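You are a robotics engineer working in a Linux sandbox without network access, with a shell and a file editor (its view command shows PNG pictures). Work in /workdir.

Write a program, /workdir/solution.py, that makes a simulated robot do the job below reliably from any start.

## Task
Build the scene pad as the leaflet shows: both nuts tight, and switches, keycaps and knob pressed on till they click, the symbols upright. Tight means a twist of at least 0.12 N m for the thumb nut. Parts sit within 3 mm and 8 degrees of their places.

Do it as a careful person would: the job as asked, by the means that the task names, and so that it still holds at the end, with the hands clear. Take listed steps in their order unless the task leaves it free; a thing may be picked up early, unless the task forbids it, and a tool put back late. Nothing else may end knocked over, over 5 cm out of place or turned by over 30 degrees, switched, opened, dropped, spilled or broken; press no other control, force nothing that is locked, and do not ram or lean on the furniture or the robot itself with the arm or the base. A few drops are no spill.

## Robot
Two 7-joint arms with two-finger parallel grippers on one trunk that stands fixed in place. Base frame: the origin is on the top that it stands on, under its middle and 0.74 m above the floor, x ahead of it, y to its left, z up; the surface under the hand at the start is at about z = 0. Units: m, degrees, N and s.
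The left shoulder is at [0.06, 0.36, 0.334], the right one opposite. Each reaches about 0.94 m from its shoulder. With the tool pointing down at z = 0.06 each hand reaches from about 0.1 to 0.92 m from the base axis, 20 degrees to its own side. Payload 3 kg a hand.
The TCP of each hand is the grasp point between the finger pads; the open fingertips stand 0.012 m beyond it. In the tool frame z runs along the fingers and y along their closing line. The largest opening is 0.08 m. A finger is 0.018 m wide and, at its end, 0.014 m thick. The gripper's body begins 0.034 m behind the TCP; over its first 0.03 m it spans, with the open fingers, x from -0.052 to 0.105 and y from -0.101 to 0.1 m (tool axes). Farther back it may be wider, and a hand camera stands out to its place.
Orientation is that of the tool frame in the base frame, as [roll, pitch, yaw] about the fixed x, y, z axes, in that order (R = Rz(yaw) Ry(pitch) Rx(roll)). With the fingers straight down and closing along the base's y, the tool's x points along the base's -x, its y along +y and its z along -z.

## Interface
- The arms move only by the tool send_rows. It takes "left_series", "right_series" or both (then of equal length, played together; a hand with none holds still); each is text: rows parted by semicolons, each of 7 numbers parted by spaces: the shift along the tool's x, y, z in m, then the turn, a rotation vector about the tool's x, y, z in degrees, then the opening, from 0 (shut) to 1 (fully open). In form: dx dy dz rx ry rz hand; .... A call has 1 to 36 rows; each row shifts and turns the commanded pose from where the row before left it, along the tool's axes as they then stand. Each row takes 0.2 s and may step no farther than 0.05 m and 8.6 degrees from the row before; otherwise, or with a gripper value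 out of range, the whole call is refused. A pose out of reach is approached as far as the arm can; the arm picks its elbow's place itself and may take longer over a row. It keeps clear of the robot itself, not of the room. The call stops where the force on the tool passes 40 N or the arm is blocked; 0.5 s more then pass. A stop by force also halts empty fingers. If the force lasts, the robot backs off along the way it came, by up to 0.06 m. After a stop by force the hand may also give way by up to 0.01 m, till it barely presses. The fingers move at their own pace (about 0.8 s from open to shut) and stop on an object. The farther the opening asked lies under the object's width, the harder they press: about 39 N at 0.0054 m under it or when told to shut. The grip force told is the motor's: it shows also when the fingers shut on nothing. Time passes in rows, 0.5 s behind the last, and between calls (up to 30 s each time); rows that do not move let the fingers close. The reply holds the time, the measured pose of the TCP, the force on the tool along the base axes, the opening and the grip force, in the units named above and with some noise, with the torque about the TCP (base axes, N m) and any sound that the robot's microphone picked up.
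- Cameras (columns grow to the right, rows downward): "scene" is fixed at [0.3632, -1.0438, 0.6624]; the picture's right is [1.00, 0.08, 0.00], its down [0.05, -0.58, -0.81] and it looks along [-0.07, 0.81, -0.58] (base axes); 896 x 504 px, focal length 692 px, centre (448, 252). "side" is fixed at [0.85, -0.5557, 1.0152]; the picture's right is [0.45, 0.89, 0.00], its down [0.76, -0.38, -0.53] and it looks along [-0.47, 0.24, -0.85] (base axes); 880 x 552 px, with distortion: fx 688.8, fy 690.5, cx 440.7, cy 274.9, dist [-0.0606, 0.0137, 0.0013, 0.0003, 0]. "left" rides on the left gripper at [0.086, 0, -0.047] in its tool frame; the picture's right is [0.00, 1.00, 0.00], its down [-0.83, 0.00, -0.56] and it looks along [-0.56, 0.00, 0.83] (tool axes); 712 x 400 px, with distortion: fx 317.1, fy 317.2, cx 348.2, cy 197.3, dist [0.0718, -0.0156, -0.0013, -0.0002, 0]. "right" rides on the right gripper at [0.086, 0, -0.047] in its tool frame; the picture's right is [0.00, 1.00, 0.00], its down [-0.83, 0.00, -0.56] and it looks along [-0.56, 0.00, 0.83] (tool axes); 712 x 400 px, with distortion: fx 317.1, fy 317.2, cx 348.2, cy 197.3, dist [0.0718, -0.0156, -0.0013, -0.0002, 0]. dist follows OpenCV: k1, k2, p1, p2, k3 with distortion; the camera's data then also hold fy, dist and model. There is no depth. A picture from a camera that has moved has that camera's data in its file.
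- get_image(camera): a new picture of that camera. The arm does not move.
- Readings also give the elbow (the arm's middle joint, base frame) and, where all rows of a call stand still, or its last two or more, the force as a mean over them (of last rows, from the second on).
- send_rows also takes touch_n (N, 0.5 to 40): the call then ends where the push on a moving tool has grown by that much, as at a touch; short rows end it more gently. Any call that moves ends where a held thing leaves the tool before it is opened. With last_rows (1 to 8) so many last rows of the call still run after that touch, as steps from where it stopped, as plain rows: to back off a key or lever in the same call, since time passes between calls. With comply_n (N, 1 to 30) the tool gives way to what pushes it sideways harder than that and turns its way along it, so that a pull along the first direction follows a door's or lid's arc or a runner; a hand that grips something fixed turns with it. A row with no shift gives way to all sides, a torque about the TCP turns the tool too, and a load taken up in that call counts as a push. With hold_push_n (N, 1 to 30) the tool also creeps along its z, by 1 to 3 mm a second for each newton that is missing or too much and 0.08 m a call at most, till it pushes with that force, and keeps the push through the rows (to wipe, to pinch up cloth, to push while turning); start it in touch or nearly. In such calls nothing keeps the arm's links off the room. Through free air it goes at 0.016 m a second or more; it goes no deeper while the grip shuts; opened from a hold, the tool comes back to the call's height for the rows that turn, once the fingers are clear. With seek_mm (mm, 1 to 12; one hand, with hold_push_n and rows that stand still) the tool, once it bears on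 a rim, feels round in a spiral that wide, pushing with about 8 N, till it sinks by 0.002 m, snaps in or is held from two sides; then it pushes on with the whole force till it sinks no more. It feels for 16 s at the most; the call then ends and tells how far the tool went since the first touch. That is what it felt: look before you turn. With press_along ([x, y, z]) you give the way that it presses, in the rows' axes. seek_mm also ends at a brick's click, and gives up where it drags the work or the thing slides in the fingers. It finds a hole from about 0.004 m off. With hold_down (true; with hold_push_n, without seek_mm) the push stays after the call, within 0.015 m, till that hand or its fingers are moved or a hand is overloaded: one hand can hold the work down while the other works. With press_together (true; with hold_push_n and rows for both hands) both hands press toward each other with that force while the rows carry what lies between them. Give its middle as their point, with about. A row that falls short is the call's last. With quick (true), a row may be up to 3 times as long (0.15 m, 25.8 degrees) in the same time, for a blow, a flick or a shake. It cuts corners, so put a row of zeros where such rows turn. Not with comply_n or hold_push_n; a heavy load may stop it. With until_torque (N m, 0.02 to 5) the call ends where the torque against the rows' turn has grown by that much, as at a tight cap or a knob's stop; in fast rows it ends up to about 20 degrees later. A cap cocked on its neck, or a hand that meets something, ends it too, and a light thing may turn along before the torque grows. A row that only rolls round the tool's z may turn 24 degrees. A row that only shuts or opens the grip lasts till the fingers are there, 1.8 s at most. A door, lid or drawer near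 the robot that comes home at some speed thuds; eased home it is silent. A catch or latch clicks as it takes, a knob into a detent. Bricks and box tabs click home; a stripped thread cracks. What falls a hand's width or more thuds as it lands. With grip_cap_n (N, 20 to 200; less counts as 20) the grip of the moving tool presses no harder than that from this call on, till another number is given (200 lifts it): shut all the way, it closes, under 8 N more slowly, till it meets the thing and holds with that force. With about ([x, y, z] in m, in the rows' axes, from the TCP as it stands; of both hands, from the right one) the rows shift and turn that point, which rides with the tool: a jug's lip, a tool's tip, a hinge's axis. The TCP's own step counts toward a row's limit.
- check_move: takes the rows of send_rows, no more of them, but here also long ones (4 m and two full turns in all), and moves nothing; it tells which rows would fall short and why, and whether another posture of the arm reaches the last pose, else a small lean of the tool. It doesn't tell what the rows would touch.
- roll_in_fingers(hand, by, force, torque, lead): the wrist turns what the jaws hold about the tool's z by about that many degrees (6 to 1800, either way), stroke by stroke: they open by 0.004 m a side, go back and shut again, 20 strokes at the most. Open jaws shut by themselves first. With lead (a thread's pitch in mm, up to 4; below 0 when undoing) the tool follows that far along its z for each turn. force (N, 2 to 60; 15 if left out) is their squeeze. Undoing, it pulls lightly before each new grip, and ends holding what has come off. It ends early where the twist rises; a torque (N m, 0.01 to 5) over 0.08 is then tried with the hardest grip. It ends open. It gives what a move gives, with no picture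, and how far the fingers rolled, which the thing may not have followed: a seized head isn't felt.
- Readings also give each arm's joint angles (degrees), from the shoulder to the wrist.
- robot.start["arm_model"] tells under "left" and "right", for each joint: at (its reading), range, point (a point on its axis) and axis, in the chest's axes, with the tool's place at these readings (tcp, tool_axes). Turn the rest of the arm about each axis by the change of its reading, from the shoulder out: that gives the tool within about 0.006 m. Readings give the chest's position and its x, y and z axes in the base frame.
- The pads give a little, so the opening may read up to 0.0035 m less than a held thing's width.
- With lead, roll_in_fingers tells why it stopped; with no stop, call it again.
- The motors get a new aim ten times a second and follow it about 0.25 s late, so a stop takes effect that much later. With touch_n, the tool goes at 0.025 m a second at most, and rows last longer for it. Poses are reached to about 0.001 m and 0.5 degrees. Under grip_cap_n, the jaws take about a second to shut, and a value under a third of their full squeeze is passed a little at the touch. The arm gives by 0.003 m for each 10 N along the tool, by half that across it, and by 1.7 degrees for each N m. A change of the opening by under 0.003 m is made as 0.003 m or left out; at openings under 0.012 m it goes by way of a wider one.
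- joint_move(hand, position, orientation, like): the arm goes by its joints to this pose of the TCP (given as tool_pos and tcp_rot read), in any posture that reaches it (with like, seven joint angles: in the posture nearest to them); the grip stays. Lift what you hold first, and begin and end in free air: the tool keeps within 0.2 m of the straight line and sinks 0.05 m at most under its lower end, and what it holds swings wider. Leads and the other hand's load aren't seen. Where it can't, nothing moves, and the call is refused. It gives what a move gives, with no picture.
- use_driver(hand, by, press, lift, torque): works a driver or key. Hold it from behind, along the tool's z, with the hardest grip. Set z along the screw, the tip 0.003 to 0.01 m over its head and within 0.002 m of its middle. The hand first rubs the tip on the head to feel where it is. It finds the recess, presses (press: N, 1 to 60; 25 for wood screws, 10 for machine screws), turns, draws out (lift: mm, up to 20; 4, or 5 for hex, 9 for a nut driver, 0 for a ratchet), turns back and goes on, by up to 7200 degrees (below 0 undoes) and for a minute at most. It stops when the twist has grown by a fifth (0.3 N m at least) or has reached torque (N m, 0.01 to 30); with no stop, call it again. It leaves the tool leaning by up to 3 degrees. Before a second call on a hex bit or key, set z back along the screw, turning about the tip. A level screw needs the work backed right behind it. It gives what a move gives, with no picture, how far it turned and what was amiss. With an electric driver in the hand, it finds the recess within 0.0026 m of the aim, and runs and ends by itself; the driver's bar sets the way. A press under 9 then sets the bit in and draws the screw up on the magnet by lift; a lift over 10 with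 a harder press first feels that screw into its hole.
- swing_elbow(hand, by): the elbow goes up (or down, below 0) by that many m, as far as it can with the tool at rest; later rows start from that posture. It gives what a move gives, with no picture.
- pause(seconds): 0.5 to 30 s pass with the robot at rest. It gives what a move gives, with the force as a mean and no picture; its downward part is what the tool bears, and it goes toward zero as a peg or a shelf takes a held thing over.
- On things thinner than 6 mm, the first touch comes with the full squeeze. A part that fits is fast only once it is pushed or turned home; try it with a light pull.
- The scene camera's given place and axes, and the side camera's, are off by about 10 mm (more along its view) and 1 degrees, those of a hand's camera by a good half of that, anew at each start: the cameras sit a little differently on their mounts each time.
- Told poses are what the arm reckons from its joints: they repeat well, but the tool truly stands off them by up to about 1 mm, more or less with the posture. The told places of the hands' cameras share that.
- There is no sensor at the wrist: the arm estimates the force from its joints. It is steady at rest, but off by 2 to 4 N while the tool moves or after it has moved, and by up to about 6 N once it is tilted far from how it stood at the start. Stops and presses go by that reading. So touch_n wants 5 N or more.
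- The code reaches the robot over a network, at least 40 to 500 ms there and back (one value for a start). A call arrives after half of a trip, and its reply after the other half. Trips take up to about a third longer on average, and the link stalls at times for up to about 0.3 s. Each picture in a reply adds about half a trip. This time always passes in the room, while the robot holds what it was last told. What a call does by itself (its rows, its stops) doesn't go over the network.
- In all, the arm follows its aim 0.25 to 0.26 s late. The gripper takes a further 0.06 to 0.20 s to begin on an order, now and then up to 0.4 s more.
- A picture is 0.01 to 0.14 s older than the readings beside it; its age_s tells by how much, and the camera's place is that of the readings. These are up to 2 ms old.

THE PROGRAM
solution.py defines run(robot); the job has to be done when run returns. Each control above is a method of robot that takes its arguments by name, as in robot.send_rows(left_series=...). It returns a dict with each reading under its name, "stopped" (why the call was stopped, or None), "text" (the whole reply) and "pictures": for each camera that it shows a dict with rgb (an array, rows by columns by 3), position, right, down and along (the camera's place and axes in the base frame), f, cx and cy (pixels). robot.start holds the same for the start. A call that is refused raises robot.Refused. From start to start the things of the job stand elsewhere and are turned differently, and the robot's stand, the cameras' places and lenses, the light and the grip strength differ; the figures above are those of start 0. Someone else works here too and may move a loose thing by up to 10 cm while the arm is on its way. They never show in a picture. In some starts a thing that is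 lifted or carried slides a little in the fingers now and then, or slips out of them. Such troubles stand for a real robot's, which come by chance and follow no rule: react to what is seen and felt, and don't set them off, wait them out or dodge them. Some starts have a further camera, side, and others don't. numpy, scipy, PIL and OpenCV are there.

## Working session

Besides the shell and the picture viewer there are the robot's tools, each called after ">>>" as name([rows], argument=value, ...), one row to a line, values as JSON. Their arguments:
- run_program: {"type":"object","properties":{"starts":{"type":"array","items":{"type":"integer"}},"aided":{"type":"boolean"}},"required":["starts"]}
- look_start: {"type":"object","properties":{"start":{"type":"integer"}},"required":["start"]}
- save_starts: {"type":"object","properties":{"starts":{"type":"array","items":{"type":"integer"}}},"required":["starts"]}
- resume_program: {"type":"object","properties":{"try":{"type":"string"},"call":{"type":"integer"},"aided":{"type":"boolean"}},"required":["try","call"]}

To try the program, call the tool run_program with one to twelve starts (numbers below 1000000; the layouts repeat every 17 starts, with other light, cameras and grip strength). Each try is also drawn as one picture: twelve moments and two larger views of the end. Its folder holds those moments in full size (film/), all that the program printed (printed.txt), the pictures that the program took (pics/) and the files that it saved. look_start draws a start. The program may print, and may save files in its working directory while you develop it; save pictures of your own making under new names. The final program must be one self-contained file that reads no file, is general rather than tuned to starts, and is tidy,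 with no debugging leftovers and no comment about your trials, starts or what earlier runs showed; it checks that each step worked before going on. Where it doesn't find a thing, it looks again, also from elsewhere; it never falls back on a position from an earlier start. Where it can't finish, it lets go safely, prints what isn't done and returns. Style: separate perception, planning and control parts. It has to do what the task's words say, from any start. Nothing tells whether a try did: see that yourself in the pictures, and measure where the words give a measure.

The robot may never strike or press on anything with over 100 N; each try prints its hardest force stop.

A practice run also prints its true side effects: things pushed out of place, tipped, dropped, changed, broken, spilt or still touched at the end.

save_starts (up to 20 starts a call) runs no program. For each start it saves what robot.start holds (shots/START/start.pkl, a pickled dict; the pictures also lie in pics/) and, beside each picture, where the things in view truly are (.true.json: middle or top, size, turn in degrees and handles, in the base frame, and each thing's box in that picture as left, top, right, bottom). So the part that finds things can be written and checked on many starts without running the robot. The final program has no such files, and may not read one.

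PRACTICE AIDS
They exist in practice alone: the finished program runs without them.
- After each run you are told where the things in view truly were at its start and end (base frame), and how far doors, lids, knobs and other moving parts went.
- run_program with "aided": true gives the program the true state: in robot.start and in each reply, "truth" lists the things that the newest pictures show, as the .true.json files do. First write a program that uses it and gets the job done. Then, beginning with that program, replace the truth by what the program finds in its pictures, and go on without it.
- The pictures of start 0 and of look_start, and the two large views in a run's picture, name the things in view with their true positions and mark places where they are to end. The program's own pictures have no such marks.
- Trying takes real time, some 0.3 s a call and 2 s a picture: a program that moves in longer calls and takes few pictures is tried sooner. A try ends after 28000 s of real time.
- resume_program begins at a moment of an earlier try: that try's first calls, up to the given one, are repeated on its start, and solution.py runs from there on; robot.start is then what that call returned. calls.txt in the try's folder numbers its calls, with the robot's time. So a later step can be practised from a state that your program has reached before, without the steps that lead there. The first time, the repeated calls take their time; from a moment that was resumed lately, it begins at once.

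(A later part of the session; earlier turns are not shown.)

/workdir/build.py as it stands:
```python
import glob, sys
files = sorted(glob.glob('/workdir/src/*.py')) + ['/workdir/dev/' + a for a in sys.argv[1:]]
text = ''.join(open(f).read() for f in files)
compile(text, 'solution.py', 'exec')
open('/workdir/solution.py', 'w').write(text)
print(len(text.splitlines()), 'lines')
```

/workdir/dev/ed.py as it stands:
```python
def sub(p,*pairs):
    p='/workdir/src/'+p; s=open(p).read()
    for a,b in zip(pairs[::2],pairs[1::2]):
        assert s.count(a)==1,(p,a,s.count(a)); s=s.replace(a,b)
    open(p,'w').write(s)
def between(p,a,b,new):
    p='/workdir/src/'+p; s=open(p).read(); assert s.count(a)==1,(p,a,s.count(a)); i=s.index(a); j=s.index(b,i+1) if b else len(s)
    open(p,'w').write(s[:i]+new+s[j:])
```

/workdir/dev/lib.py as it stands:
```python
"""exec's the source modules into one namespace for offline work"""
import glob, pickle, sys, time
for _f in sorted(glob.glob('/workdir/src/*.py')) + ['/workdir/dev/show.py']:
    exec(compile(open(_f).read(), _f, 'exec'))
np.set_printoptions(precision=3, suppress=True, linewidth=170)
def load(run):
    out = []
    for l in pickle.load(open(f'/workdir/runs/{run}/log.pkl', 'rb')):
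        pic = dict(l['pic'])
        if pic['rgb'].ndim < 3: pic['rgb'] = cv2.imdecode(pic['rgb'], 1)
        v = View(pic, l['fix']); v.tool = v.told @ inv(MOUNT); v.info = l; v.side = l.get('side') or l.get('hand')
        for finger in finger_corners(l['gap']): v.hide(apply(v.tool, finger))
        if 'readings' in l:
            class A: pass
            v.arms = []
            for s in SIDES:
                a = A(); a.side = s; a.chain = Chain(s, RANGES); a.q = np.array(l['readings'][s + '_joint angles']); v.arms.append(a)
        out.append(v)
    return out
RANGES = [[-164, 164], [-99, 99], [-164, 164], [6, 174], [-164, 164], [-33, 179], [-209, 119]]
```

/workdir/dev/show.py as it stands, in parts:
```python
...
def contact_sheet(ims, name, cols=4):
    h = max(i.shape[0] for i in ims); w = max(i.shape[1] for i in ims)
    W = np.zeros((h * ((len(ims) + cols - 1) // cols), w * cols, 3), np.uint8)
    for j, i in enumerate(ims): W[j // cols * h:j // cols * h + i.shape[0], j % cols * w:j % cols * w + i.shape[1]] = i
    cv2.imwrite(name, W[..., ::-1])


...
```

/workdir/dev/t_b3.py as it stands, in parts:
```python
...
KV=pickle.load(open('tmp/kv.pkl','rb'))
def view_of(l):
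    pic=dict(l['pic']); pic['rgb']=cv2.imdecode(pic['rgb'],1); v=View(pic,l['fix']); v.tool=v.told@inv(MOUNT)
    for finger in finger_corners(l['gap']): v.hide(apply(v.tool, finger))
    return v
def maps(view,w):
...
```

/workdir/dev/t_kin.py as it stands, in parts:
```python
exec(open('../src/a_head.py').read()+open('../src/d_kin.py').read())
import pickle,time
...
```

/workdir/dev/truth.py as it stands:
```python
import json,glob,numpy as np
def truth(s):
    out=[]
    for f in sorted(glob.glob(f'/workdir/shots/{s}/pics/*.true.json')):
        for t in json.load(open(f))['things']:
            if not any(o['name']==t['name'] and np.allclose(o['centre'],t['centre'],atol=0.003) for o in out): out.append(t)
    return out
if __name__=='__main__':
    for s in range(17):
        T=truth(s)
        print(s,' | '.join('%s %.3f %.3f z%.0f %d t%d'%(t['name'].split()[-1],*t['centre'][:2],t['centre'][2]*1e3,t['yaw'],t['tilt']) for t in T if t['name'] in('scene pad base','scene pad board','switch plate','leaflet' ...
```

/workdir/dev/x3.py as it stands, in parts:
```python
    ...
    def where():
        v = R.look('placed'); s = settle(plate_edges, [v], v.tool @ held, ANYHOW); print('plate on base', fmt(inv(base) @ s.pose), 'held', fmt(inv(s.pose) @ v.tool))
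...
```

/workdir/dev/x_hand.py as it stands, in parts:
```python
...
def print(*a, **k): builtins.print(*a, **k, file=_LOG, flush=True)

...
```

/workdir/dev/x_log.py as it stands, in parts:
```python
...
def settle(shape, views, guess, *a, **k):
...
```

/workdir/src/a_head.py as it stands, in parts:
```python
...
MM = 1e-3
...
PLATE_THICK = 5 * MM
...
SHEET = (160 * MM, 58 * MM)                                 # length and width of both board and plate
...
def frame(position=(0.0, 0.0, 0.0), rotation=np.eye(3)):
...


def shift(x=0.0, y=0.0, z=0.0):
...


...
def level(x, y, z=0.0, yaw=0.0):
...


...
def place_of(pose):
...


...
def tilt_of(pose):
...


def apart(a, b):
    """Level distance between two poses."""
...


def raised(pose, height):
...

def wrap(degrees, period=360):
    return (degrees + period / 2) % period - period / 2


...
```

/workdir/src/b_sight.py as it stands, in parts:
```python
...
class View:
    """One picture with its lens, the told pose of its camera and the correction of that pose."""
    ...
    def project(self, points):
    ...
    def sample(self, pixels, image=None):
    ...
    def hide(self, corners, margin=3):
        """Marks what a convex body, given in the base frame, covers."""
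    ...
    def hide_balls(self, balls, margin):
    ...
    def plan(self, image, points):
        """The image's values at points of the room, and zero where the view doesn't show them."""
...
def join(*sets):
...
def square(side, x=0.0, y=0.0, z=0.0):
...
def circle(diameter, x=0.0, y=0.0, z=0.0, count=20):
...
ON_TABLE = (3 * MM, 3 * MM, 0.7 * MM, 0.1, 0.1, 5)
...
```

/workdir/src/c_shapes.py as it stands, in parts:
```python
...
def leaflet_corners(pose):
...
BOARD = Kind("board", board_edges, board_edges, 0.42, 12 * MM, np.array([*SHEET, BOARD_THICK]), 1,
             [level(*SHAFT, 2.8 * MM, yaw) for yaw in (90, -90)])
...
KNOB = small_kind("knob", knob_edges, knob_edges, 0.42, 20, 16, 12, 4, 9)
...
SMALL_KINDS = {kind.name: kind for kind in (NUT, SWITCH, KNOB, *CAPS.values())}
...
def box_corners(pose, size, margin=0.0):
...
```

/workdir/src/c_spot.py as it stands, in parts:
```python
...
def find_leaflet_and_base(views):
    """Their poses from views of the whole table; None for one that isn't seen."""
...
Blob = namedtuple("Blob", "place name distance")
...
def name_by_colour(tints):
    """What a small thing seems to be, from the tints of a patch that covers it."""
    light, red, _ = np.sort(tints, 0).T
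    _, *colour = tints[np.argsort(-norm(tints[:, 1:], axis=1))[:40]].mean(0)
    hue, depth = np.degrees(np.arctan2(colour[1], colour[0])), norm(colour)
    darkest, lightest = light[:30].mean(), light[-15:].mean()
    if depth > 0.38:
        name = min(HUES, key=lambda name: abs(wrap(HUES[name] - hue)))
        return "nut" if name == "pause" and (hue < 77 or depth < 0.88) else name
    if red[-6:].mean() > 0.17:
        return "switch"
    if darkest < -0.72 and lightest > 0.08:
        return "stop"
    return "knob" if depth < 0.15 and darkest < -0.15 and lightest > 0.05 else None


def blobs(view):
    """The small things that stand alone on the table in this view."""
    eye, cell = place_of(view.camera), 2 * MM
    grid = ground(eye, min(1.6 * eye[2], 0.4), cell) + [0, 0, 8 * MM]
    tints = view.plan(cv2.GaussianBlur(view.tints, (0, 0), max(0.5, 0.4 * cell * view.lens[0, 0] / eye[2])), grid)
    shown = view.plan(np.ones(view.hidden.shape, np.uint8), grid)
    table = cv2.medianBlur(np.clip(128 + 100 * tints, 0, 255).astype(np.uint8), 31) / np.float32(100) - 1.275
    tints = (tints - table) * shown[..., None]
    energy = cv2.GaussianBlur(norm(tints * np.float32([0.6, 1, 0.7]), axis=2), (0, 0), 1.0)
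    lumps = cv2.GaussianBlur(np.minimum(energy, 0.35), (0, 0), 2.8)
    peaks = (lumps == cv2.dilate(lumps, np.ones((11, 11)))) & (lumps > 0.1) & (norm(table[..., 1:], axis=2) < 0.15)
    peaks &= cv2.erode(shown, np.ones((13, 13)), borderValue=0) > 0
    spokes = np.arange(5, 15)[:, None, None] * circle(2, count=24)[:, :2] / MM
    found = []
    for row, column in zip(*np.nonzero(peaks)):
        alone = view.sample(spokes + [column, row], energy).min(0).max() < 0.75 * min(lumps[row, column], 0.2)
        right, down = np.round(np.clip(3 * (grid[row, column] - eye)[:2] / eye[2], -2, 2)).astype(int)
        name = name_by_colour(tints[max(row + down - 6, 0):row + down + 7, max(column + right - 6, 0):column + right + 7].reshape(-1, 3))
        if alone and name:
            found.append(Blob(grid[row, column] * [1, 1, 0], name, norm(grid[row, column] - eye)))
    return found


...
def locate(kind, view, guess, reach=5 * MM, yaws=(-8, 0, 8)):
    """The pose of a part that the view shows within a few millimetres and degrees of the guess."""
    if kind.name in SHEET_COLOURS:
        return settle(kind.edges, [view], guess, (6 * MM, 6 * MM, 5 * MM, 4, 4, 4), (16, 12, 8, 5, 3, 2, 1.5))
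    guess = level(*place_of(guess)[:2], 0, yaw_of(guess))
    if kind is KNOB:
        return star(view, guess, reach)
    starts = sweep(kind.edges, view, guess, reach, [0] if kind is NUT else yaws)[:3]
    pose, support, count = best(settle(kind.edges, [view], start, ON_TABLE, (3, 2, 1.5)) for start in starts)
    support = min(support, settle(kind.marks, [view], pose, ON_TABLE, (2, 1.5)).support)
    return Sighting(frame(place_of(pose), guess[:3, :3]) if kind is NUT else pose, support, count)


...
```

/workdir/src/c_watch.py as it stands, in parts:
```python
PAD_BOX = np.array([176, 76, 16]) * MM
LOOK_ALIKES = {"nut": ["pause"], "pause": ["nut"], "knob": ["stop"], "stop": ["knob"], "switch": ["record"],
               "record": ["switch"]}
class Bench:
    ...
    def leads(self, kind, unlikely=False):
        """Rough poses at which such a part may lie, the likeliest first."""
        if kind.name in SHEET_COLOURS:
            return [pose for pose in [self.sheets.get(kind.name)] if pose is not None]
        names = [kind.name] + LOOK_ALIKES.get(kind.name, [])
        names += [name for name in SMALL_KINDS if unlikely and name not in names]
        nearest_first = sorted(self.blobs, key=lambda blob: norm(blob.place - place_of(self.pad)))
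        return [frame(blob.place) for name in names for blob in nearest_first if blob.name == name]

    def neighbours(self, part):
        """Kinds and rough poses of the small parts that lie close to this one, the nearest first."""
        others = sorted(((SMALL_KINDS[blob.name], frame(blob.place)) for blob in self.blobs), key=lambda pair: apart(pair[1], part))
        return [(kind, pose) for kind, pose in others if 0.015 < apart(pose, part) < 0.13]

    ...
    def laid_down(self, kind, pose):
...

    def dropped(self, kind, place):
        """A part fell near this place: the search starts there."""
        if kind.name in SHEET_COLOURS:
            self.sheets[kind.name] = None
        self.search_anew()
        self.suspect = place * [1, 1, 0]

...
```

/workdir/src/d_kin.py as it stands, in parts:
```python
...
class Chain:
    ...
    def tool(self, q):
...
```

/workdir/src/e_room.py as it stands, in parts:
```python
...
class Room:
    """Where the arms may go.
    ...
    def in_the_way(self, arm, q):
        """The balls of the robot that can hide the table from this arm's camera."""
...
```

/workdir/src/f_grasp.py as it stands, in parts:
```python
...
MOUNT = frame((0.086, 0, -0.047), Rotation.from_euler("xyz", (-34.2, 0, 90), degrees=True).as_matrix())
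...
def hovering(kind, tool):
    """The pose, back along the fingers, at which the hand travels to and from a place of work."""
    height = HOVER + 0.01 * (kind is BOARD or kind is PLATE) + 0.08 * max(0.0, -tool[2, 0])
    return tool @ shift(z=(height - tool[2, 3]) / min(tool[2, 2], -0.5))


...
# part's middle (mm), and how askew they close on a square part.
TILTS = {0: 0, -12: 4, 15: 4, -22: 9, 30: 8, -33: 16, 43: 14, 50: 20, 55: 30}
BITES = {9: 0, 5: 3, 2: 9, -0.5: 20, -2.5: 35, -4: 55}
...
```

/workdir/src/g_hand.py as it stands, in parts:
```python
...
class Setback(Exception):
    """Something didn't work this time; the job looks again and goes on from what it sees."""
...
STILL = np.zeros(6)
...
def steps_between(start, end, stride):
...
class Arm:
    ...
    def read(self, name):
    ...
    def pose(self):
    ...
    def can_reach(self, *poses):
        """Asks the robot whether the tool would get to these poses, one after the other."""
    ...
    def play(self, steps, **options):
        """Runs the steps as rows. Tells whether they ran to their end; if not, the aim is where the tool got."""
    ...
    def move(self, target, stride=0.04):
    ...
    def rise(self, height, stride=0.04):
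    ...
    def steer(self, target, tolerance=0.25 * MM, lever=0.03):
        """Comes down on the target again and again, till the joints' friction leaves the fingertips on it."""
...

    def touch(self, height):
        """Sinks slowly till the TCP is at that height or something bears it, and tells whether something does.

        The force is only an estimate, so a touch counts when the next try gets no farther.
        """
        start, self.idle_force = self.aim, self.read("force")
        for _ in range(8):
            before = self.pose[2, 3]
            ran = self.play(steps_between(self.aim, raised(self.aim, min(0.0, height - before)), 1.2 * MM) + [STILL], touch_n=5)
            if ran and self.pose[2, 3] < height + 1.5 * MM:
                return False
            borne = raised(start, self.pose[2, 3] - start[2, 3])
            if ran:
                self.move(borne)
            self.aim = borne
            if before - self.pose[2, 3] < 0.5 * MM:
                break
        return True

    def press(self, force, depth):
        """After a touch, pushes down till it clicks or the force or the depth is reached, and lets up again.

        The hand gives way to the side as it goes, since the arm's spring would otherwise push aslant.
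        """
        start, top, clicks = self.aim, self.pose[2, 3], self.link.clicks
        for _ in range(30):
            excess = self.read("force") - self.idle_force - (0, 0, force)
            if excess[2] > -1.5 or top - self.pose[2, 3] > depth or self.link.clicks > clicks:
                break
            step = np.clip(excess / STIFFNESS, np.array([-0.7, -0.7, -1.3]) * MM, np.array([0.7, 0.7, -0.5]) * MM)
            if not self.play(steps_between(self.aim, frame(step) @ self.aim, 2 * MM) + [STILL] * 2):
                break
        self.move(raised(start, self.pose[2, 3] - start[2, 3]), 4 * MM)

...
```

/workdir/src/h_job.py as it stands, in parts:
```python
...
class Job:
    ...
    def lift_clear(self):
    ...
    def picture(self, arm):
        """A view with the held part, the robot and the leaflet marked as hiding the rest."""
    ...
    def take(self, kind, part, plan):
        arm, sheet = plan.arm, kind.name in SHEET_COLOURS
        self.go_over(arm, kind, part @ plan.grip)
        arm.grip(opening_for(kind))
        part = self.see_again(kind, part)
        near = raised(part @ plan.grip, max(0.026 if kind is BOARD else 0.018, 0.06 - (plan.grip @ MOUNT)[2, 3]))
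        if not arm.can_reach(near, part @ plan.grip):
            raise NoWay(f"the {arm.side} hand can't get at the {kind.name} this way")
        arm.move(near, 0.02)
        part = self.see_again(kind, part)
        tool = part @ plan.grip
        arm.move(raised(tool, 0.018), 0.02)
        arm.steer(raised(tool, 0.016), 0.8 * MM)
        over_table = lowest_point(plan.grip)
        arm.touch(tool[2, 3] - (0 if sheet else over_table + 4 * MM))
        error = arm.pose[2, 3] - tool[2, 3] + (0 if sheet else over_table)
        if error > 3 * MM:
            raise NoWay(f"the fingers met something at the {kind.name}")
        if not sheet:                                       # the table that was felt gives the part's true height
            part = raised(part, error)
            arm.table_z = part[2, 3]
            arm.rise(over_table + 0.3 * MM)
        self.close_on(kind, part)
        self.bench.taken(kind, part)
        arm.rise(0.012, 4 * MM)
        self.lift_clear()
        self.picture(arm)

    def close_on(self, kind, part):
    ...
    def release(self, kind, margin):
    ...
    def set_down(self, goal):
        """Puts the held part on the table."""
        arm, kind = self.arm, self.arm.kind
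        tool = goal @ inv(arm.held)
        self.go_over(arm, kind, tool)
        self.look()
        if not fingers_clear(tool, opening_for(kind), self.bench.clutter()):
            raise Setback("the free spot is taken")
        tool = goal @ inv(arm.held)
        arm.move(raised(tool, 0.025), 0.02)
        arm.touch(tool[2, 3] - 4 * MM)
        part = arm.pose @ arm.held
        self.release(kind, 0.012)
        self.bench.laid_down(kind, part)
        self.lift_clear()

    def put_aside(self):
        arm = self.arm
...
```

```bash
cd /workdir && cat > tmp/e.py <<'EOF'
exec(open('/workdir/dev/ed.py').read())
sub('a_head.py', '''def wrap(degrees, period=360):''', '''def backed(tool, height):
    """The pose that is that much higher, back along the fingers."""
    return tool @ shift(z=height / min(tool[2, 2], -0.5))


def wrap(degrees, period=360):''')
sub('f_grasp.py', '''    return tool @ shift(z=(height - tool[2, 3]) / min(tool[2, 2], -0.5))''', '''    return backed(tool, height - tool[2, 3])''',
    '''50: 20, 55: 30}''', '''50: 20, 55: 30, 58: 45}''')
between('g_hand.py', '    def touch(self, height):', '    def press(', '''    def touch(self, height, lift=raised):
        """Sinks slowly till the TCP is at that height or something bears it, and tells whether something does.

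        The force is only an estimate, so a touch counts when the next try gets no farther.
        """
        start, self.idle_force = self.aim, self.read("force")
        for _ in range(8):
            before = self.pose[2, 3]
            ran = self.play(steps_between(self.aim, lift(self.aim, min(0.0, height - before)), 1.2 * MM) + [STILL], touch_n=5)
            if ran and self.pose[2, 3] < height + 1.5 * MM:
                return False
            if ran and self.pose[2, 3] > self.aim[2, 3] + 3.5 * MM:    # the robot keeps off itself there
                self.aim = self.pose
                break
            borne = lift(start, self.pose[2, 3] - start[2, 3])
            if ran:
                self.move(borne)
            self.aim = borne
            if before - self.pose[2, 3] < 0.5 * MM:
                break
        return True

''')
sub('h_job.py', '''        near = raised(part @ plan.grip, max(0.026 if kind is BOARD else 0.018, 0.06 - (plan.grip @ MOUNT)[2, 3]))
        if not arm.can_reach(near, part @ plan.grip):''', '''        tool = part @ plan.grip
        near = backed(tool, max(0.026 if kind is BOARD else 0.018, 0.06 - (plan.grip @ MOUNT)[2, 3]))
        if not arm.can_reach(near, raised(tool, 2 * MM), tool):''',
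'''        arm.move(raised(tool, 0.018), 0.02)
        arm.steer(raised(tool, 0.016), 0.8 * MM)
''', '''        landing = raised(tool, 3 * MM)
        arm.move(backed(landing, 0.015), 0.02)
        arm.steer(backed(landing, 0.013), 0.8 * MM)
        if tilt_of(tool) > 5:
            arm.touch(landing[2, 3], backed)
''', '''        arm.rise(0.012, 4 * MM)
        self.lift_clear()
        self.picture(arm)
''', '''        arm.move(backed(raised(arm.aim, 5 * MM), 7 * MM), 4 * MM)
        self.lift_clear()
        self.picture(arm)
''', '''        part = arm.pose @ arm.held
        self.release(kind, 0.012)
''', '''        part = arm.pose @ arm.held
        if part[2, 3] > goal[2, 3] + 8 * MM:
            self.bench.bumped(part)
            raise Setback("something lies on the free spot")
        self.release(kind, 0.012)
''')
sub('c_watch.py', '''        names += [name for name in SMALL_KINDS if unlikely and name not in names]''', '''        names += [name for name in (None, *SMALL_KINDS) if unlikely and name not in names]''',
'''        others = sorted(((SMALL_KINDS[blob.name], frame(blob.place)) for blob in self.blobs), key=lambda pair: apart(pair[1], part))
        return [(kind, pose) for kind, pose in others if 0.015 < apart(pose, part) < 0.13]''',
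'''        others = [(SMALL_KINDS[blob.name], frame(blob.place)) for blob in self.blobs if blob.name]
        return sorted((pair for pair in others if 0.015 < apart(pair[1], part) < 0.13), key=lambda pair: apart(pair[1], part))''',
'''    def dropped(self, kind, place):''', '''    def bumped(self, pose):
        self.blobs.append(Blob(place_of(pose) * [1, 1, 0], None, 0.1))

    def dropped(self, kind, place):''')
sub('c_spot.py', '''    support = min(support, settle(kind.marks, [view], pose, ON_TABLE, (2, 1.5)).support)
''', '''    support = np.sqrt(support * settle(kind.marks, [view], pose, ON_TABLE, (2, 1.5)).support)
''')
EOF
python tmp/e.py && python build.py && cat > dev/t_b4.py <<'EOF'
exec(open('/workdir/dev/t_b3.py').read().split("if __name__")[0])
spokes = np.arange(5, 15)[:, None, None] * circle(2, count=24)[:, :2] / MM
out=[]
for s,n,c,l in KV:
    v=view_of(l); eye=place_of(v.camera)
    got=[b.name for b in blobs(v) if norm(b.place[:2]-c[:2])<0.018]
    if got==['knob']: continue
    grid,energy,lumps,shown,base=maps(v,4); d=norm(grid[...,:2]-c[:2],axis=2)
    r,cc=np.unravel_index(np.where(d<0.014,lumps,0).argmax(),d.shape)
    al=v.sample(spokes+[cc,r],energy).min(0).max()
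    cell=2*MM
    tints = v.plan(cv2.GaussianBlur(v.tints, (0, 0), max(0.5, 0.4 * cell * v.lens[0, 0] / eye[2])), grid)
    table = cv2.medianBlur(np.clip(128 + 100 * tints, 0, 255).astype(np.uint8), 31) / np.float32(100) - 1.275
    t=(tints-table)[r-6:r+7,cc-6:cc+7].reshape(-1,3); light=np.sort(t[:,0])
    out.append('%d/%d d%.0f %s lump %.2f alone %.2f shown %d dark %.2f light %.2f'%(s,n,1e3*norm(eye-c),got,lumps[r,cc],al,cv2.erode(shown,np.ones((13,13)))[r,cc],light[:30].mean(),light[-15:].mean()))
print(len(KV)); print('\n'.join(out))
EOF
python dev/t_b4.py
```

```text
2077 linesTraceback (most recent call last):
  File "/workdir/dev/t_b4.py", line 1, in <module>
    exec(open('/workdir/dev/t_b3.py').read().split("if __name__")[0])
    ~~~~^^^^^^^^^^^^^^^^^^^^^^^^^^^^^^^^^^^^^^^^^^^^^^^^^^^^^^^^^^^^^
  File "<string>", line 2
    exec(open('/workdir/dev/truth.py').read().split('
                                                    ^
SyntaxError: unterminated string literal (detected at line 2)
```

```bash
cd /workdir && sed -i "1s/.*/exec(open('\/workdir\/dev\/t_b3.py').read().split('if __name__==')[0])/" dev/t_b4.py && python dev/t_b4.py
```

```text
13
1/20 d322 [] lump 0.34 alone 0.10 shown 1 dark -0.55 light 0.69
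14/17 d367 [] lump 0.29 alone 0.19 shown 1 dark -0.43 light -0.04
9/4 d252 [] lump 0.33 alone 0.04 shown 1 dark -0.56 light 0.52
9/6 d332 [] lump 0.33 alone 0.04 shown 1 dark -0.51 light 0.26
9/7 d262 [] lump 0.32 alone 0.04 shown 1 dark -0.59 light 0.50
9/11 d226 [] lump 0.33 alone 0.14 shown 1 dark -0.61 light 0.76
9/12 d253 [] lump 0.33 alone 0.11 shown 1 dark -0.62 light 0.64
```

```bash
cd /workdir && cat > dev/t_b4.py <<'EOF'
exec(open('/workdir/dev/t_b3.py').read().split('if __name__==')[0])
_n=name_by_colour
ims=[]
for s,n,c,l in KV:
    v=view_of(l); eye=place_of(v.camera)
    got=[b.name for b in blobs(v) if norm(b.place[:2]-c[:2])<0.018]
    u=v.project(c).astype(int); ims.append(cv2.resize(v.rgb[max(u[1]-30,0):u[1]+30,max(u[0]-30,0):u[0]+30].astype(np.uint8),None,fx=3,fy=3,interpolation=cv2.INTER_CUBIC))
    grid,energy,lumps,shown,base=maps(v,0); d=norm(grid[...,:2]-c[:2],axis=2)
    r,cc=np.unravel_index(np.where(d<0.014,lumps,0).argmax(),d.shape)
    cell=2*MM
    tints = v.plan(cv2.GaussianBlur(v.tints, (0, 0), max(0.5, 0.4 * cell * v.lens[0, 0] / eye[2])), grid)
    table = cv2.medianBlur(np.clip(128 + 100 * tints, 0, 255).astype(np.uint8), 31) / np.float32(100) - 1.275
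    t=(tints-table)[r-6:r+7,cc-6:cc+7].reshape(-1,3); light=np.sort(t[:,0])
    col=t[np.argsort(-norm(t[:, 1:], axis=1))[:40]].mean(0)
    print(s,n,got,_n(t),'lump %.2f'%lumps[r,cc],'peak',lumps[r,cc]==lumps[r-5:r+6,cc-5:cc+6].max(),'table',table[r,cc],'col',col, 'red %.2f'%np.sort(t[:,1])[-6:].mean())
contact_sheet(ims,'tmp/v.png',7)
EOF
python dev/t_b4.py
```

```text
1 20 [] knob lump 0.27 peak True table [-0.025  0.005  0.005] col [0.404 0.009 0.026] red 0.02
1 21 ['knob'] knob lump 0.25 peak True table [-0.195  0.015  0.015] col [-0.366 -0.01   0.002] red 0.01
14 17 [] None lump 0.19 peak True table [-0.095 -0.015 -0.015] col [-0.348 -0.006 -0.024] red 0.02
9 3 ['knob'] knob lump 0.22 peak False table [ 0.015  0.005 -0.005] col [0.03  0.023 0.028] red 0.03
9 4 [] knob lump 0.23 peak False table [0.075 0.005 0.005] col [0.208 0.013 0.016] red 0.02
9 5 ['knob'] knob lump 0.25 peak True table [ 0.085 -0.005  0.005] col [0.361 0.02  0.028] red 0.04
9 6 [] knob lump 0.18 peak False table [ 0.005 -0.005  0.005] col [0.051 0.023 0.025] red 0.03
9 7 [] knob lump 0.21 peak False table [-0.075 -0.005 -0.005] col [0.102 0.017 0.03 ] red 0.03
9 9 ['knob'] knob lump 0.23 peak True table [-0.165  0.005  0.005] col [-0.234  0.019  0.028] red 0.04
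9 11 [] stop lump 0.29 peak True table [-0.125  0.005  0.005] col [-0.642  0.016  0.017] red 0.03
9 12 [] knob lump 0.28 peak True table [-0.165  0.005  0.005] col [-0.297 -0.001  0.   ] red 0.02
9 21 ['knob'] knob lump 0.26 peak True table [0.005 0.005 0.005] col [0.475 0.021 0.038] red 0.03
9 40 ['knob'] knob lump 0.26 peak True table [ 0.065 -0.005 -0.005] col [-0.164  0.007  0.006] red 0.03
```

View /workdir/tmp/v.png

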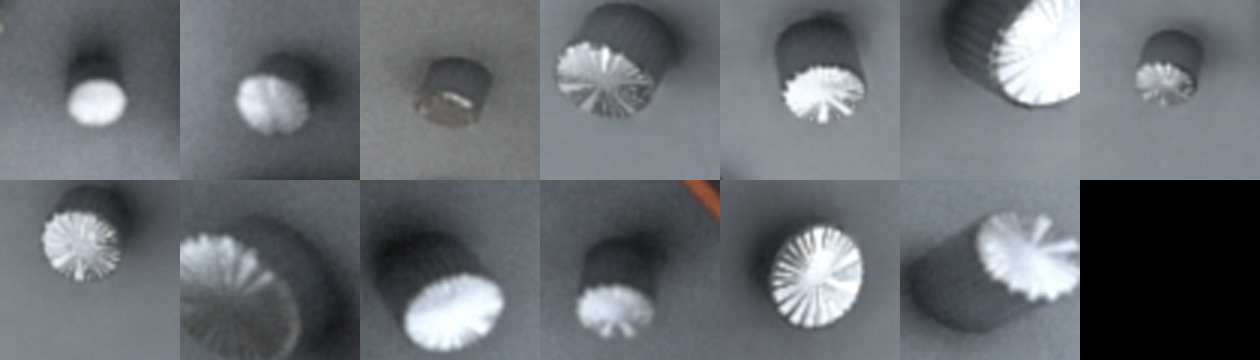

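```bash
cd /workdir && cat > tmp/e.py <<'EOF'
exec(open('/workdir/dev/ed.py').read())
sub('c_spot.py', '''    energy = cv2.GaussianBlur(norm(tints * np.float32([0.6, 1, 0.7]), axis=2), (0, 0), 1.0)
''', '''    fine, coarse = (cv2.GaussianBlur(view.tints[..., 0], (0, 0), blur) for blur in (0.7, 2))
    detail = view.plan(cv2.GaussianBlur(np.abs(fine - coarse), (0, 0), 1.5), grid)
    detail = np.maximum(detail - 1.5 * np.median(detail[shown >= shown.max()]), 0)
    energy = cv2.GaussianBlur(norm(tints * np.float32([0.6, 1, 0.7]), axis=2) + 4 * detail, (0, 0), 1.0)
''', '(lumps > 0.1)', '(lumps > 0.14)', '''        if alone and name:
''', '''        if alone and (name or lumps[row, column] > 0.2):
''', '''    return "knob" if depth < 0.15 and darkest < -0.15 and lightest > 0.05 else None''', '''    return "knob" if depth < 0.15 and darkest < -0.15 and lightest > 0.05 else None''')
EOF
python tmp/e.py; cat > dev/t_b5.py <<'EOF'
exec(open('/workdir/dev/t_b3.py').read().split('if __name__==')[0])
for s,n,c,l in KV:
    v=view_of(l); B=blobs(v); b=min(B,key=lambda b:norm(b.place[:2]-c[:2]))
    print(s,n,b.name,'%.0f'%(1e3*norm(b.place[:2]-c[:2])),len(B),end=' | ')
EOF
python dev/t_b5.py; cat dev/t_blob.py dev/t_b2.py
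```

```text
1 20 knob 1 7 | 1 21 knob 2 6 | 14 17 plus 88 2 | 9 3 knob 14 6 | 9 4 knob 8 6 | 9 5 knob 10 4 | 9 6 knob 14 10 | 9 7 knob 13 13 | 9 9 knob 7 2 | 9 11 knob 6 4 | 9 12 knob 5 9 | 9 21 record 50 3 | 9 40 knob 2 4 | exec(open('/workdir/dev/t_spot.py').read().split("if __name__=='__main__':\n  ims")[0])
R=pickle.load(open('/workdir/dev/rooms.pkl','rb'))
rows=[]; 
def box(pose,l,w,h): return apply(pose,np.r_[rectangle(l,w),rectangle(l,w,z=h)])
for s in R:
    V=load(f'023_start{s}'); L,B=R[s]; T=truth(s)
    small=[t for t in T if t['size'][0]<0.03]
    for k,v in enumerate(V[2:]):
        mask(v); v.hide(leaflet_corners(L),12)
        v.hide(box(B,190,90,16),4)
        for t in T:
            if t['name'] in('scene pad board','switch plate'): v.hide(box(level(*t['centre'][:2],0,t['yaw']),170,68,20),4)
        t0=time.time(); F=blobs(v); dt=time.time()-t0
        P=np.array([t['centre'] for t in small]); vis=v.shows(v.project(P),12)&(norm(P-place_of(v.camera),axis=1)<0.55)&(apply(inv(v.camera),P)[:,2]>0)
        got=set()
        for f in F:
            d=norm(P[:,:2]-f[0][:2],axis=1); j=d.argmin(); name=small[j]['name'].split()[0] if d[j]<0.025 else '?'
            if name!='?': got.add(j)
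            uv=v.project(f[0]+[0,0,0.008]); crop=cv2.getRectSubPix(v.rgb.astype(np.uint8),(32,32),tuple(map(float,uv)))
            rows.append((name,s,k,f,crop))
        miss=[small[j]['name'] for j in np.nonzero(vis)[0] if j not in got]
        if miss: print(s,k,'missed',miss,'%.2fs'%dt)
pickle.dump(rows,open('/workdir/tmp/blobs.pkl','wb'))
from collections import Counter; print(Counter(r[0] for r in rows))
ims=[]
for n in sorted(set(r[0] for r in rows)):
    ims+= [cv2.resize(r[4],(48,48)) for r in rows if r[0]==n][:64]
    while len(ims)%32: ims.append(np.zeros((48,48,3),np.uint8))
contact_sheet(ims,'/workdir/tmp/a.png',32)
exec(open('/workdir/dev/lib.py').read())
V=load('038_start3')
for n in (21,22,23): print(n,[(b.name,np.round(b.place[:2]*1e3).tolist()) for b in blobs(V[n])])
for n in (23,24): print(discover(NUT,V[n],level(0.0777,-0.0433)))
print(discover(SWITCH,V[21],level(0.196,-0.379)))
```

```bash
cd /workdir && cat > dev/mk_bv.py <<'EOF'
# collects masked views with the true small things, for testing blobs
exec(open('/workdir/dev/lib.py').read())
exec(open('/workdir/dev/truth.py').read().split('if __name__')[0])
import os,re
keep=[]
for run in sorted(glob.glob('runs/03[89]_*')):
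    s=int(run.split('start')[1]); name=os.path.basename(run)
    if name.startswith('038') and s not in (1,5,7,12): continue
    T=truth(s); log=open(run+'/log.txt').read().split('> take')[0]
    last=int(re.findall(r'picture (\d+)',log)[-1]); V=load(name)[:last+1]
    def mask(v):
        room=Room(v.arms); arm=[a for a in v.arms if a.side==v.side][0]
        v.hide_balls(room.in_the_way(arm,arm.q),2*MM)
    for v in V: mask(v)
    L,B=find_leaflet_and_base(V[:2])
    if B is None: L,B=find_leaflet_and_base(V[:4])
    fix={v.side:v.fix for v in V}
    for n,v in enumerate(V[2:],2):
        v.fix=fix[v.side]; v.hide(leaflet_corners(L),8)
        v.hide(box_corners(B,PAD_BOX)); v.hide(box_corners(B,(0.155,0.05,0.04)))
        for t in T:
            if t['name'] in('scene pad board','switch plate'): v.hide(box_corners(level(*t['centre'][:2],t['centre'][2]-0.003,t['yaw']),(*SHEET,PLATE_THICK),3*MM))
        keep.append((s,n,v.info['pic'],v.fix,cv2.imencode('.png',v.hidden)[1],[(t['name'],np.array(t['centre'])) for t in T if t['size'][0]<0.03]))
pickle.dump(keep,open('tmp/bv.pkl','wb')); print(len(keep))
EOF
python dev/mk_bv.py; cat > dev/t_bv.py <<'EOF'
exec(open('/workdir/dev/lib.py').read())
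from collections import Counter
def short(name): return {'thumb':'nut','key':'switch','volume':'knob'}.get(name.split()[0],name.split()[0])
tot=Counter(); miss=[]; extra=[]
for s,n,pic,fix,hid,T in pickle.load(open('tmp/bv.pkl','rb')):
    pic=dict(pic); pic['rgb']=cv2.imdecode(pic['rgb'],1); v=View(pic,fix); v.hidden=cv2.imdecode(hid,0); eye=place_of(v.camera)
    B=blobs(v); P=np.array([c for _,c in T])
    def crop(c,text):
        u=v.project(c*[1,1,0]+[0,0,0.008]); im=cv2.resize(cv2.getRectSubPix((v.rgb*(1-0.4*(v.hidden>0))[...,None]).astype(np.uint8),(64,64),tuple(map(float,u))),(96,96))
        cv2.putText(im,text,(1,10),0,0.35,(255,255,0)); return im
    for name,c in T:
        around=c*[1,1,0]+square(36,z=8)
        if (np.abs(around-eye)[:,:2]<min(1.5*eye[2],0.33)).all() and v.plan(np.ones(v.hidden.shape,np.uint8),around[None]).all():
            near=[b for b in B if norm(b.place[:2]-c[:2])<0.018]
            r='miss' if not near else 'ok' if near[0].name==short(name) else 'alike' if near[0].name in LOOK_ALIKES.get(short(name),[]) else 'wrong'
            tot[r]+=1
            if r in('miss','wrong'): miss.append(crop(c,'%d/%d %s'%(s,n,near[0].name if near else '-')))
    for b in B:
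        if norm(P[:,:2]-b.place[:2],axis=1).min()>0.02 and b.name in (None,'knob','stop'): extra.append(crop(b.place,'%d/%d %s'%(s,n,b.name))); tot['extra']+=1
print(tot)
while len(miss)%14: miss.append(np.zeros((96,96,3),np.uint8))
contact_sheet((miss[:56]+extra[::max(1,len(extra)//70)])[:126],'tmp/v.png',14)
EOF
python dev/t_bv.py
```

```text
237
Counter({'ok': 684, 'extra': 54, 'miss': 28, 'alike': 20})
```

View /workdir/tmp/v.png

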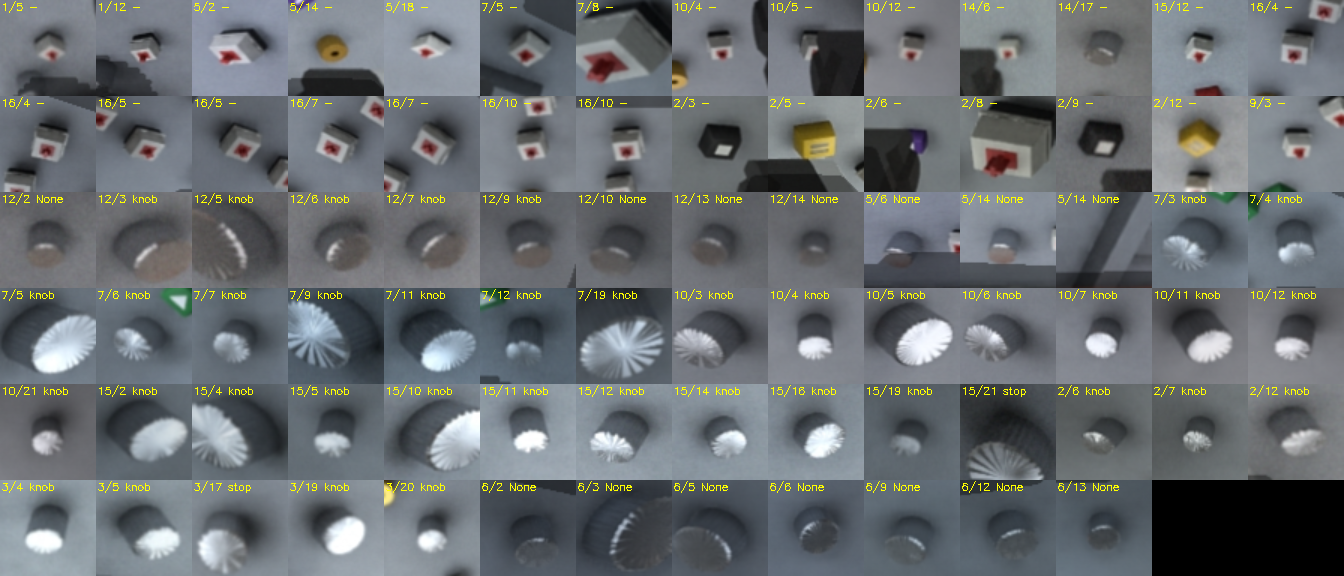

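```bash
cd /workdir && cat > tmp/e.py <<'EOF'
exec(open('/workdir/dev/ed.py').read())
sub('c_spot.py', '''    energy = cv2.GaussianBlur(norm(tints * np.float32([0.6, 1, 0.7]), axis=2) + 4 * detail, (0, 0), 1.0)
    lumps = cv2.GaussianBlur(np.minimum(energy, 0.35), (0, 0), 2.8)
''', '''    energy = cv2.GaussianBlur(norm(tints * np.float32([0.6, 1, 0.7]), axis=2), (0, 0), 1.0)
    lumps = cv2.GaussianBlur(np.minimum(energy + 4 * detail, 0.35), (0, 0), 2.8)
''', '''        if alone and (name or lumps[row, column] > 0.2):
''', '''        if alone and name:
''', '''darkest < -0.15 and lightest > 0.05 else None''', '''darkest < -0.15 else None''')
sub('c_watch.py', '(None, *SMALL_KINDS) if', 'SMALL_KINDS if', 'for blob in self.blobs if blob.name]', 'for blob in self.blobs]', '''    def bumped(self, pose):
        self.blobs.append(Blob(place_of(pose) * [1, 1, 0], None, 0.1))

''', '')
sub('h_job.py', 'self.bench.bumped(part)', 'self.bench.laid_down(KNOB, part)                # the part that is most easily overlooked')
EOF
python tmp/e.py; python dev/t_bv.py
```

```text
Counter({'ok': 702, 'extra': 69, 'alike': 22, 'miss': 8})
```

View /workdir/tmp/v.png

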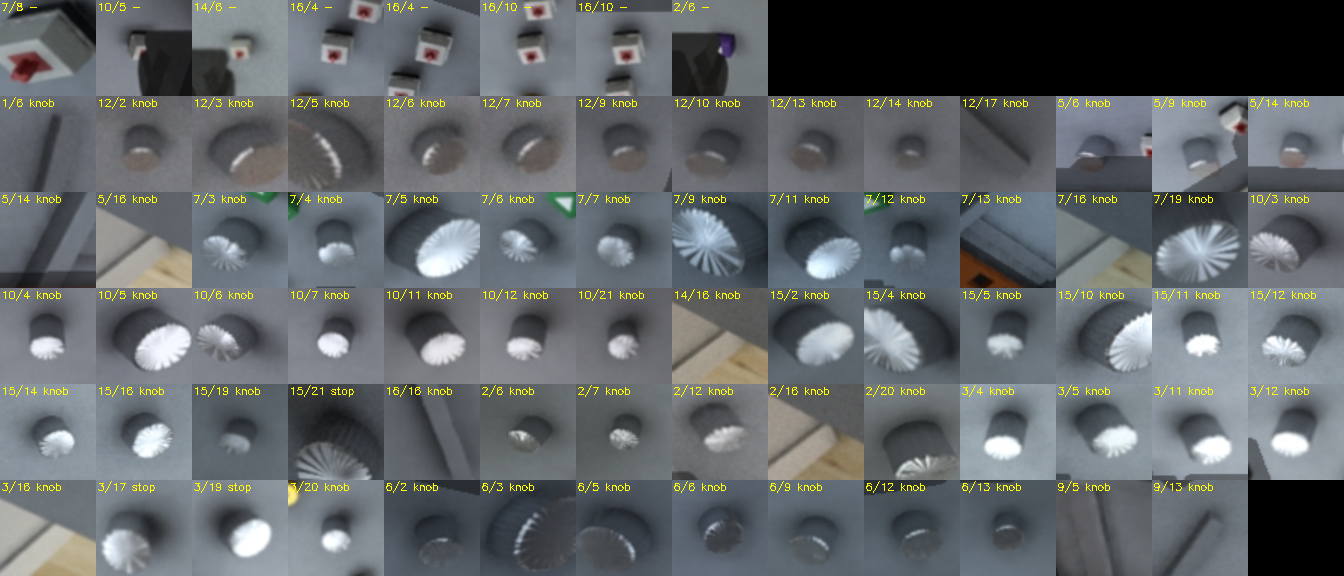

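```bash
cd /workdir && python build.py show.py x_log.py q2.py
```

```text
2253 lines
```

>>> run_program(starts=[10,14,9,6])

```text
start 10: the program ran to its end; ended at 286 s after 148 calls; force stops 0; side effects: none; picture: runs/040_start10/film.png
truly, at the start (base frame, m): scene pad board middle [0.194, 0.253, 0.016], turned 168.0 degrees; switch plate middle [0.323, 0.208, 0.015], turned -116.0 degrees; thumb nut middle [0.332, 0.069, 0.006], turned 174.0 degrees; thumb nut middle [0.027, -0.161, 0.006], turned -148.0 degrees; key switch middle [0.071, -0.169, 0.008], turned 129.0 degrees; key switch middle [0.131, -0.271, 0.008], turned -152.0 degrees; key switch middle [0.348, -0.305, 0.008], turned 162.0 degrees; key switch middle [0.048, 0.073, 0.008], turned -149.0 degrees; key switch middle [0.362, -0.37, 0.008], turned 118.0 degrees; key switch middle [0.4, 0.072, 0.008], turned -132.0 degrees; record keycap middle [0.211, -0.198, 0.005], turned -107.0 degrees; play keycap middle [0.117, 0.054, 0.005], turned 167.0 degrees; pause keycap middle [0.238, -0.371, 0.005], turned 57.0 degrees; stop keycap middle [0.131, -0.022, 0.005], turned 87.0 degrees; plus keycap middle [0.179, -0.148, 0.005], turned 171.0 degrees; minus keycap middle [0.169, -0.216, 0.005], turned 39.0 degrees
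truly, at the end (base frame, m): scene pad board middle [0.194, 0.253, 0.016], turned 168.0 degrees; switch plate middle [0.323, 0.208, 0.015], turned -116.0 degrees; thumb nut middle [0.332, 0.069, 0.006], turned 174.0 degrees; thumb nut middle [0.027, -0.161, 0.006], turned -148.0 degrees; key switch middle [0.071, -0.169, 0.008], turned 129.0 degrees; key switch middle [0.317, -0.04, 0.008], turned -90.0 degrees; key switch middle [0.348, -0.305, 0.008], turned 162.0 degrees; key switch middle [0.314, -0.099, 0.008], turned -179.0 degrees; key switch middle [0.362, -0.37, 0.008], turned 118.0 degrees; key switch middle [0.4, 0.072, 0.008], turned -132.0 degrees; record keycap middle [0.211, -0.198, 0.005], turned -107.0 degrees; play keycap middle [0.117, 0.054, 0.005], turned 167.0 degrees; pause keycap middle [0.238, -0.371, 0.005], turned 57.0 degrees; stop keycap middle [0.131, -0.022, 0.005], turned 87.0 degrees; plus keycap middle [0.179, -0.148, 0.005], turned 171.0 degrees; minus keycap middle [0.169, -0.216, 0.005], turned 39.0 degrees
switch [ 131. -271.] r 114 right tilt 55 skew 0 off 5.2
Trying another way, as the right hand can't get at the switch this way.
switch [ 131. -271.] r 114 right tilt 55 skew 0 off 2.7
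  moved [ -0.1  -2.4 -90.2]
switch [50. 73.] r 139 right tilt 30 skew 0 off 4.7
  moved [-0.3  0.7  1.6]

start 14: the program ran to its end; ended at 181 s after 102 calls; force stops 0; side effects: none; picture: runs/040_start14/film.png
truly, at the start (base frame, m): scene pad board middle [0.184, 0.051, 0.022], turned -121.0 degrees; switch plate middle [0.31, 0.058, 0.015], turned -85.0 degrees; thumb nut middle [0.294, -0.379, 0.006], turned -91.0 degrees; thumb nut middle [0.391, 0.002, 0.006], turned -133.0 degrees; key switch middle [0.351, -0.07, 0.008], turned -151.0 degrees; key switch middle [0.346, -0.329, 0.008], turned 44.0 degrees; key switch middle [0.178, -0.077, 0.008], turned -30.0 degrees; key switch middle [0.357, -0.381, 0.008], turned -143.0 degrees; key switch middle [0.075, -0.211, 0.008], turned -1.0 degrees; record keycap middle [0.364, -0.134, 0.005], turned -80.0 degrees; play keycap middle [0.432, -0.392, 0.005], turned 91.0 degrees; pause keycap middle [0.345, -0.244, 0.005], turned -57.0 degrees; stop keycap middle [0.114, -0.255, 0.005], turned 84.0 degrees; plus keycap middle [0.354, -0.468, 0.005], turned 92.0 degrees; minus keycap middle [0.108, -0.168, 0.005], turned -69.0 degrees; volume knob middle [0.261, -0.461, 0.008], turned -26.0 degrees
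truly, at the end (base frame, m): scene pad board middle [0.184, 0.051, 0.022], turned -121.0 degrees; switch plate middle [0.31, 0.058, 0.015], turned -85.0 degrees; thumb nut middle [0.294, -0.379, 0.006], turned -91.0 degrees; thumb nut middle [0.391, 0.002, 0.006], turned -133.0 degrees; key switch middle [0.351, -0.07, 0.008], turned -151.0 degrees; key switch middle [0.346, -0.329, 0.008], turned 44.0 degrees; key switch middle [0.178, -0.077, 0.008], turned -30.0 degrees; key switch middle [0.357, -0.381, 0.008], turned -143.0 degrees; key switch middle [0.075, -0.211, 0.008], turned -1.0 degrees; record keycap middle [0.364, -0.134, 0.005], turned -80.0 degrees; play keycap middle [0.432, -0.392, 0.005], turned 91.0 degrees; pause keycap middle [0.345, -0.244, 0.005], turned -57.0 degrees; stop keycap middle [0.396, 0.071, 0.005], turned 68.0 degrees; plus keycap middle [0.354, -0.468, 0.005], turned 92.0 degrees; minus keycap middle [0.108, -0.168, 0.005], turned -69.0 degrees; volume knob middle [0.261, -0.461, 0.008], turned -26.0 degrees
stop [ 115. -257.] r 117 left tilt -33 skew -22 off 3.8
Trying another way, as the left hand can't get at the stop this way.
stop [ 115. -256.] r 117 left tilt 55 skew -22 off 5.5
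  moved [ 1.6  2.1 68.5]

start 9: the program ran to its end; ended at 208 s after 123 calls; force stops 0; side effects: none; picture: runs/040_start9/film.png
truly, at the start (base frame, m): scene pad board middle [0.07, 0.146, 0.012], turned 97.0 degrees; switch plate middle [0.363, 0.225, 0.015], turned -72.0 degrees; thumb nut middle [0.256, -0.164, 0.006], turned -44.0 degrees; thumb nut middle [0.165, -0.189, 0.006], turned -163.0 degrees; key switch middle [0.057, -0.205, 0.008], turned -146.0 degrees; key switch middle [0.371, -0.14, 0.008], turned 27.0 degrees; key switch middle [0.131, -0.264, 0.008], turned -165.0 degrees; key switch middle [0.373, -0.102, 0.008], turned -18.0 degrees; record keycap middle [0.114, -0.041, 0.005], turned -157.0 degrees; play keycap middle [0.399, -0.204, 0.005], turned -105.0 degrees; pause keycap middle [0.268, -0.24, 0.005], turned -145.0 degrees; stop keycap middle [0.143, -0.001, 0.005], turned 0.0 degrees; plus keycap middle [0.087, -0.082, 0.005], turned 142.0 degrees; volume knob middle [0.154, -0.074, 0.008], turned 25.0 degrees; leaflet middle [0.557, -0.018, 0.133], turned -83.0 degrees; parts rest middle [0.319, 0.211, 0.006], turned -72.0 degrees
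truly, at the end (base frame, m): scene pad board middle [0.07, 0.146, 0.012], turned 97.0 degrees; switch plate middle [0.363, 0.225, 0.015], turned -72.0 degrees; thumb nut middle [0.256, -0.164, 0.006], turned -44.0 degrees; thumb nut middle [0.165, -0.189, 0.006], turned -163.0 degrees; key switch middle [0.057, -0.205, 0.008], turned -146.0 degrees; key switch middle [0.301, -0.175, 0.008], turned 133.0 degrees; key switch middle [0.371, -0.14, 0.008], turned 27.0 degrees; key switch middle [0.316, 0.001, 0.008], turned -84.0 degrees; key switch middle [0.373, -0.102, 0.008], turned -18.0 degrees; key switch middle [0.368, 0.063, 0.008], turned 97.0 degrees; record keycap middle [0.114, -0.041, 0.005], turned -157.0 degrees; play keycap middle [0.399, -0.204, 0.005], turned -105.0 degrees; pause keycap middle [0.268, -0.24, 0.005], turned -145.0 degrees; stop keycap middle [0.143, -0.001, 0.005], turned 0.0 degrees; plus keycap middle [0.087, -0.082, 0.005], turned 142.0 degrees; minus keycap middle [0.251, -0.401, 0.005], turned 71.0 degrees
switch [ 132. -265.] r 119 left tilt -33 skew -11 off 0.2
Trying another way, as the left hand can't get at the switch this way.
switch [ 132. -265.] r 119 left tilt -33 skew 11 off 0.2
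Trying another way, as the left hand can't get at the switch this way.
switch [ 132. -265.] r 120 left tilt -33 skew 22 off 0.2
Trying another way, as the left hand can't get at the switch this way.
switch [ 132. -265.] r 119 left tilt -33 skew -22 off 0.2
Trying another way, as the left hand can't get at the switch this way.
switch [ 132. -265.] r 119 right tilt 55 skew 11 off 5.2
  moved [  0.6  -0.7 -83.1]

start 6: the program ran to its end; ended at 236 s after 132 calls; force stops 0; side effects: none; picture: runs/040_start6/film.png
truly, at the start (base frame, m): scene pad board middle [0.13, -0.166, 0.012], turned -98.0 degrees; switch plate middle [0.322, 0.006, 0.015], turned -92.0 degrees; thumb nut middle [0.347, -0.54, 0.006], turned -35.0 degrees; thumb nut middle [0.403, 0.05, 0.006], turned -98.0 degrees; key switch middle [0.094, -0.468, 0.008], turned 42.0 degrees; key switch middle [0.376, -0.432, 0.008], turned -113.0 degrees; key switch middle [0.306, -0.518, 0.008], turned -14.0 degrees; key switch middle [0.203, -0.414, 0.008], turned -42.0 degrees; key switch middle [0.402, -0.535, 0.008], turned -12.0 degrees; key switch middle [0.456, -0.507, 0.008], turned 111.0 degrees; record keycap middle [0.24, -0.543, 0.005], turned -154.0 degrees; play keycap middle [0.158, -0.588, 0.005], turned -101.0 degrees; pause keycap middle [0.331, -0.408, 0.005], turned 27.0 degrees; stop keycap middle [0.205, -0.148, 0.005], turned -59.0 degrees; plus keycap middle [0.186, -0.295, 0.005], turned 105.0 degrees; minus keycap middle [0.272, -0.418, 0.005], turned 103.0 degrees
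truly, at the end (base frame, m): scene pad board middle [0.13, -0.166, 0.012], turned -98.0 degrees; switch plate middle [0.322, 0.006, 0.015], turned -92.0 degrees; thumb nut middle [0.347, -0.54, 0.006], turned -35.0 degrees; thumb nut middle [0.403, 0.05, 0.006], turned -98.0 degrees; key switch middle [0.395, -0.211, 0.008], turned 0.0 degrees; key switch middle [0.376, -0.432, 0.008], turned -113.0 degrees; key switch middle [0.306, -0.518, 0.008], turned -14.0 degrees; key switch middle [0.203, -0.414, 0.008], turned -42.0 degrees; key switch middle [0.402, -0.535, 0.008], turned -12.0 degrees; key switch middle [0.456, -0.507, 0.008], turned 111.0 degrees; record keycap middle [0.24, -0.543, 0.005], turned -154.0 degrees; play keycap middle [0.158, -0.588, 0.005], turned -101.0 degrees; pause keycap middle [0.331, -0.408, 0.005], turned 27.0 degrees; stop keycap middle [0.205, -0.148, 0.005], turned -59.0 degrees; plus keycap middle [0.396, -0.11, 0.005], turned -168.0 degrees; minus keycap middle [0.272, -0.418, 0.005], turned 103.0 degrees
switch [  95. -468.] r 114 right tilt 55 skew 0 off 2.7
  moved [-1.3 -0.1  0.2]
plus [ 186. -296.] r 141 left tilt -22 skew 11 off 8.4
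  moved [ -0.9  -0.2 -77.5]
```

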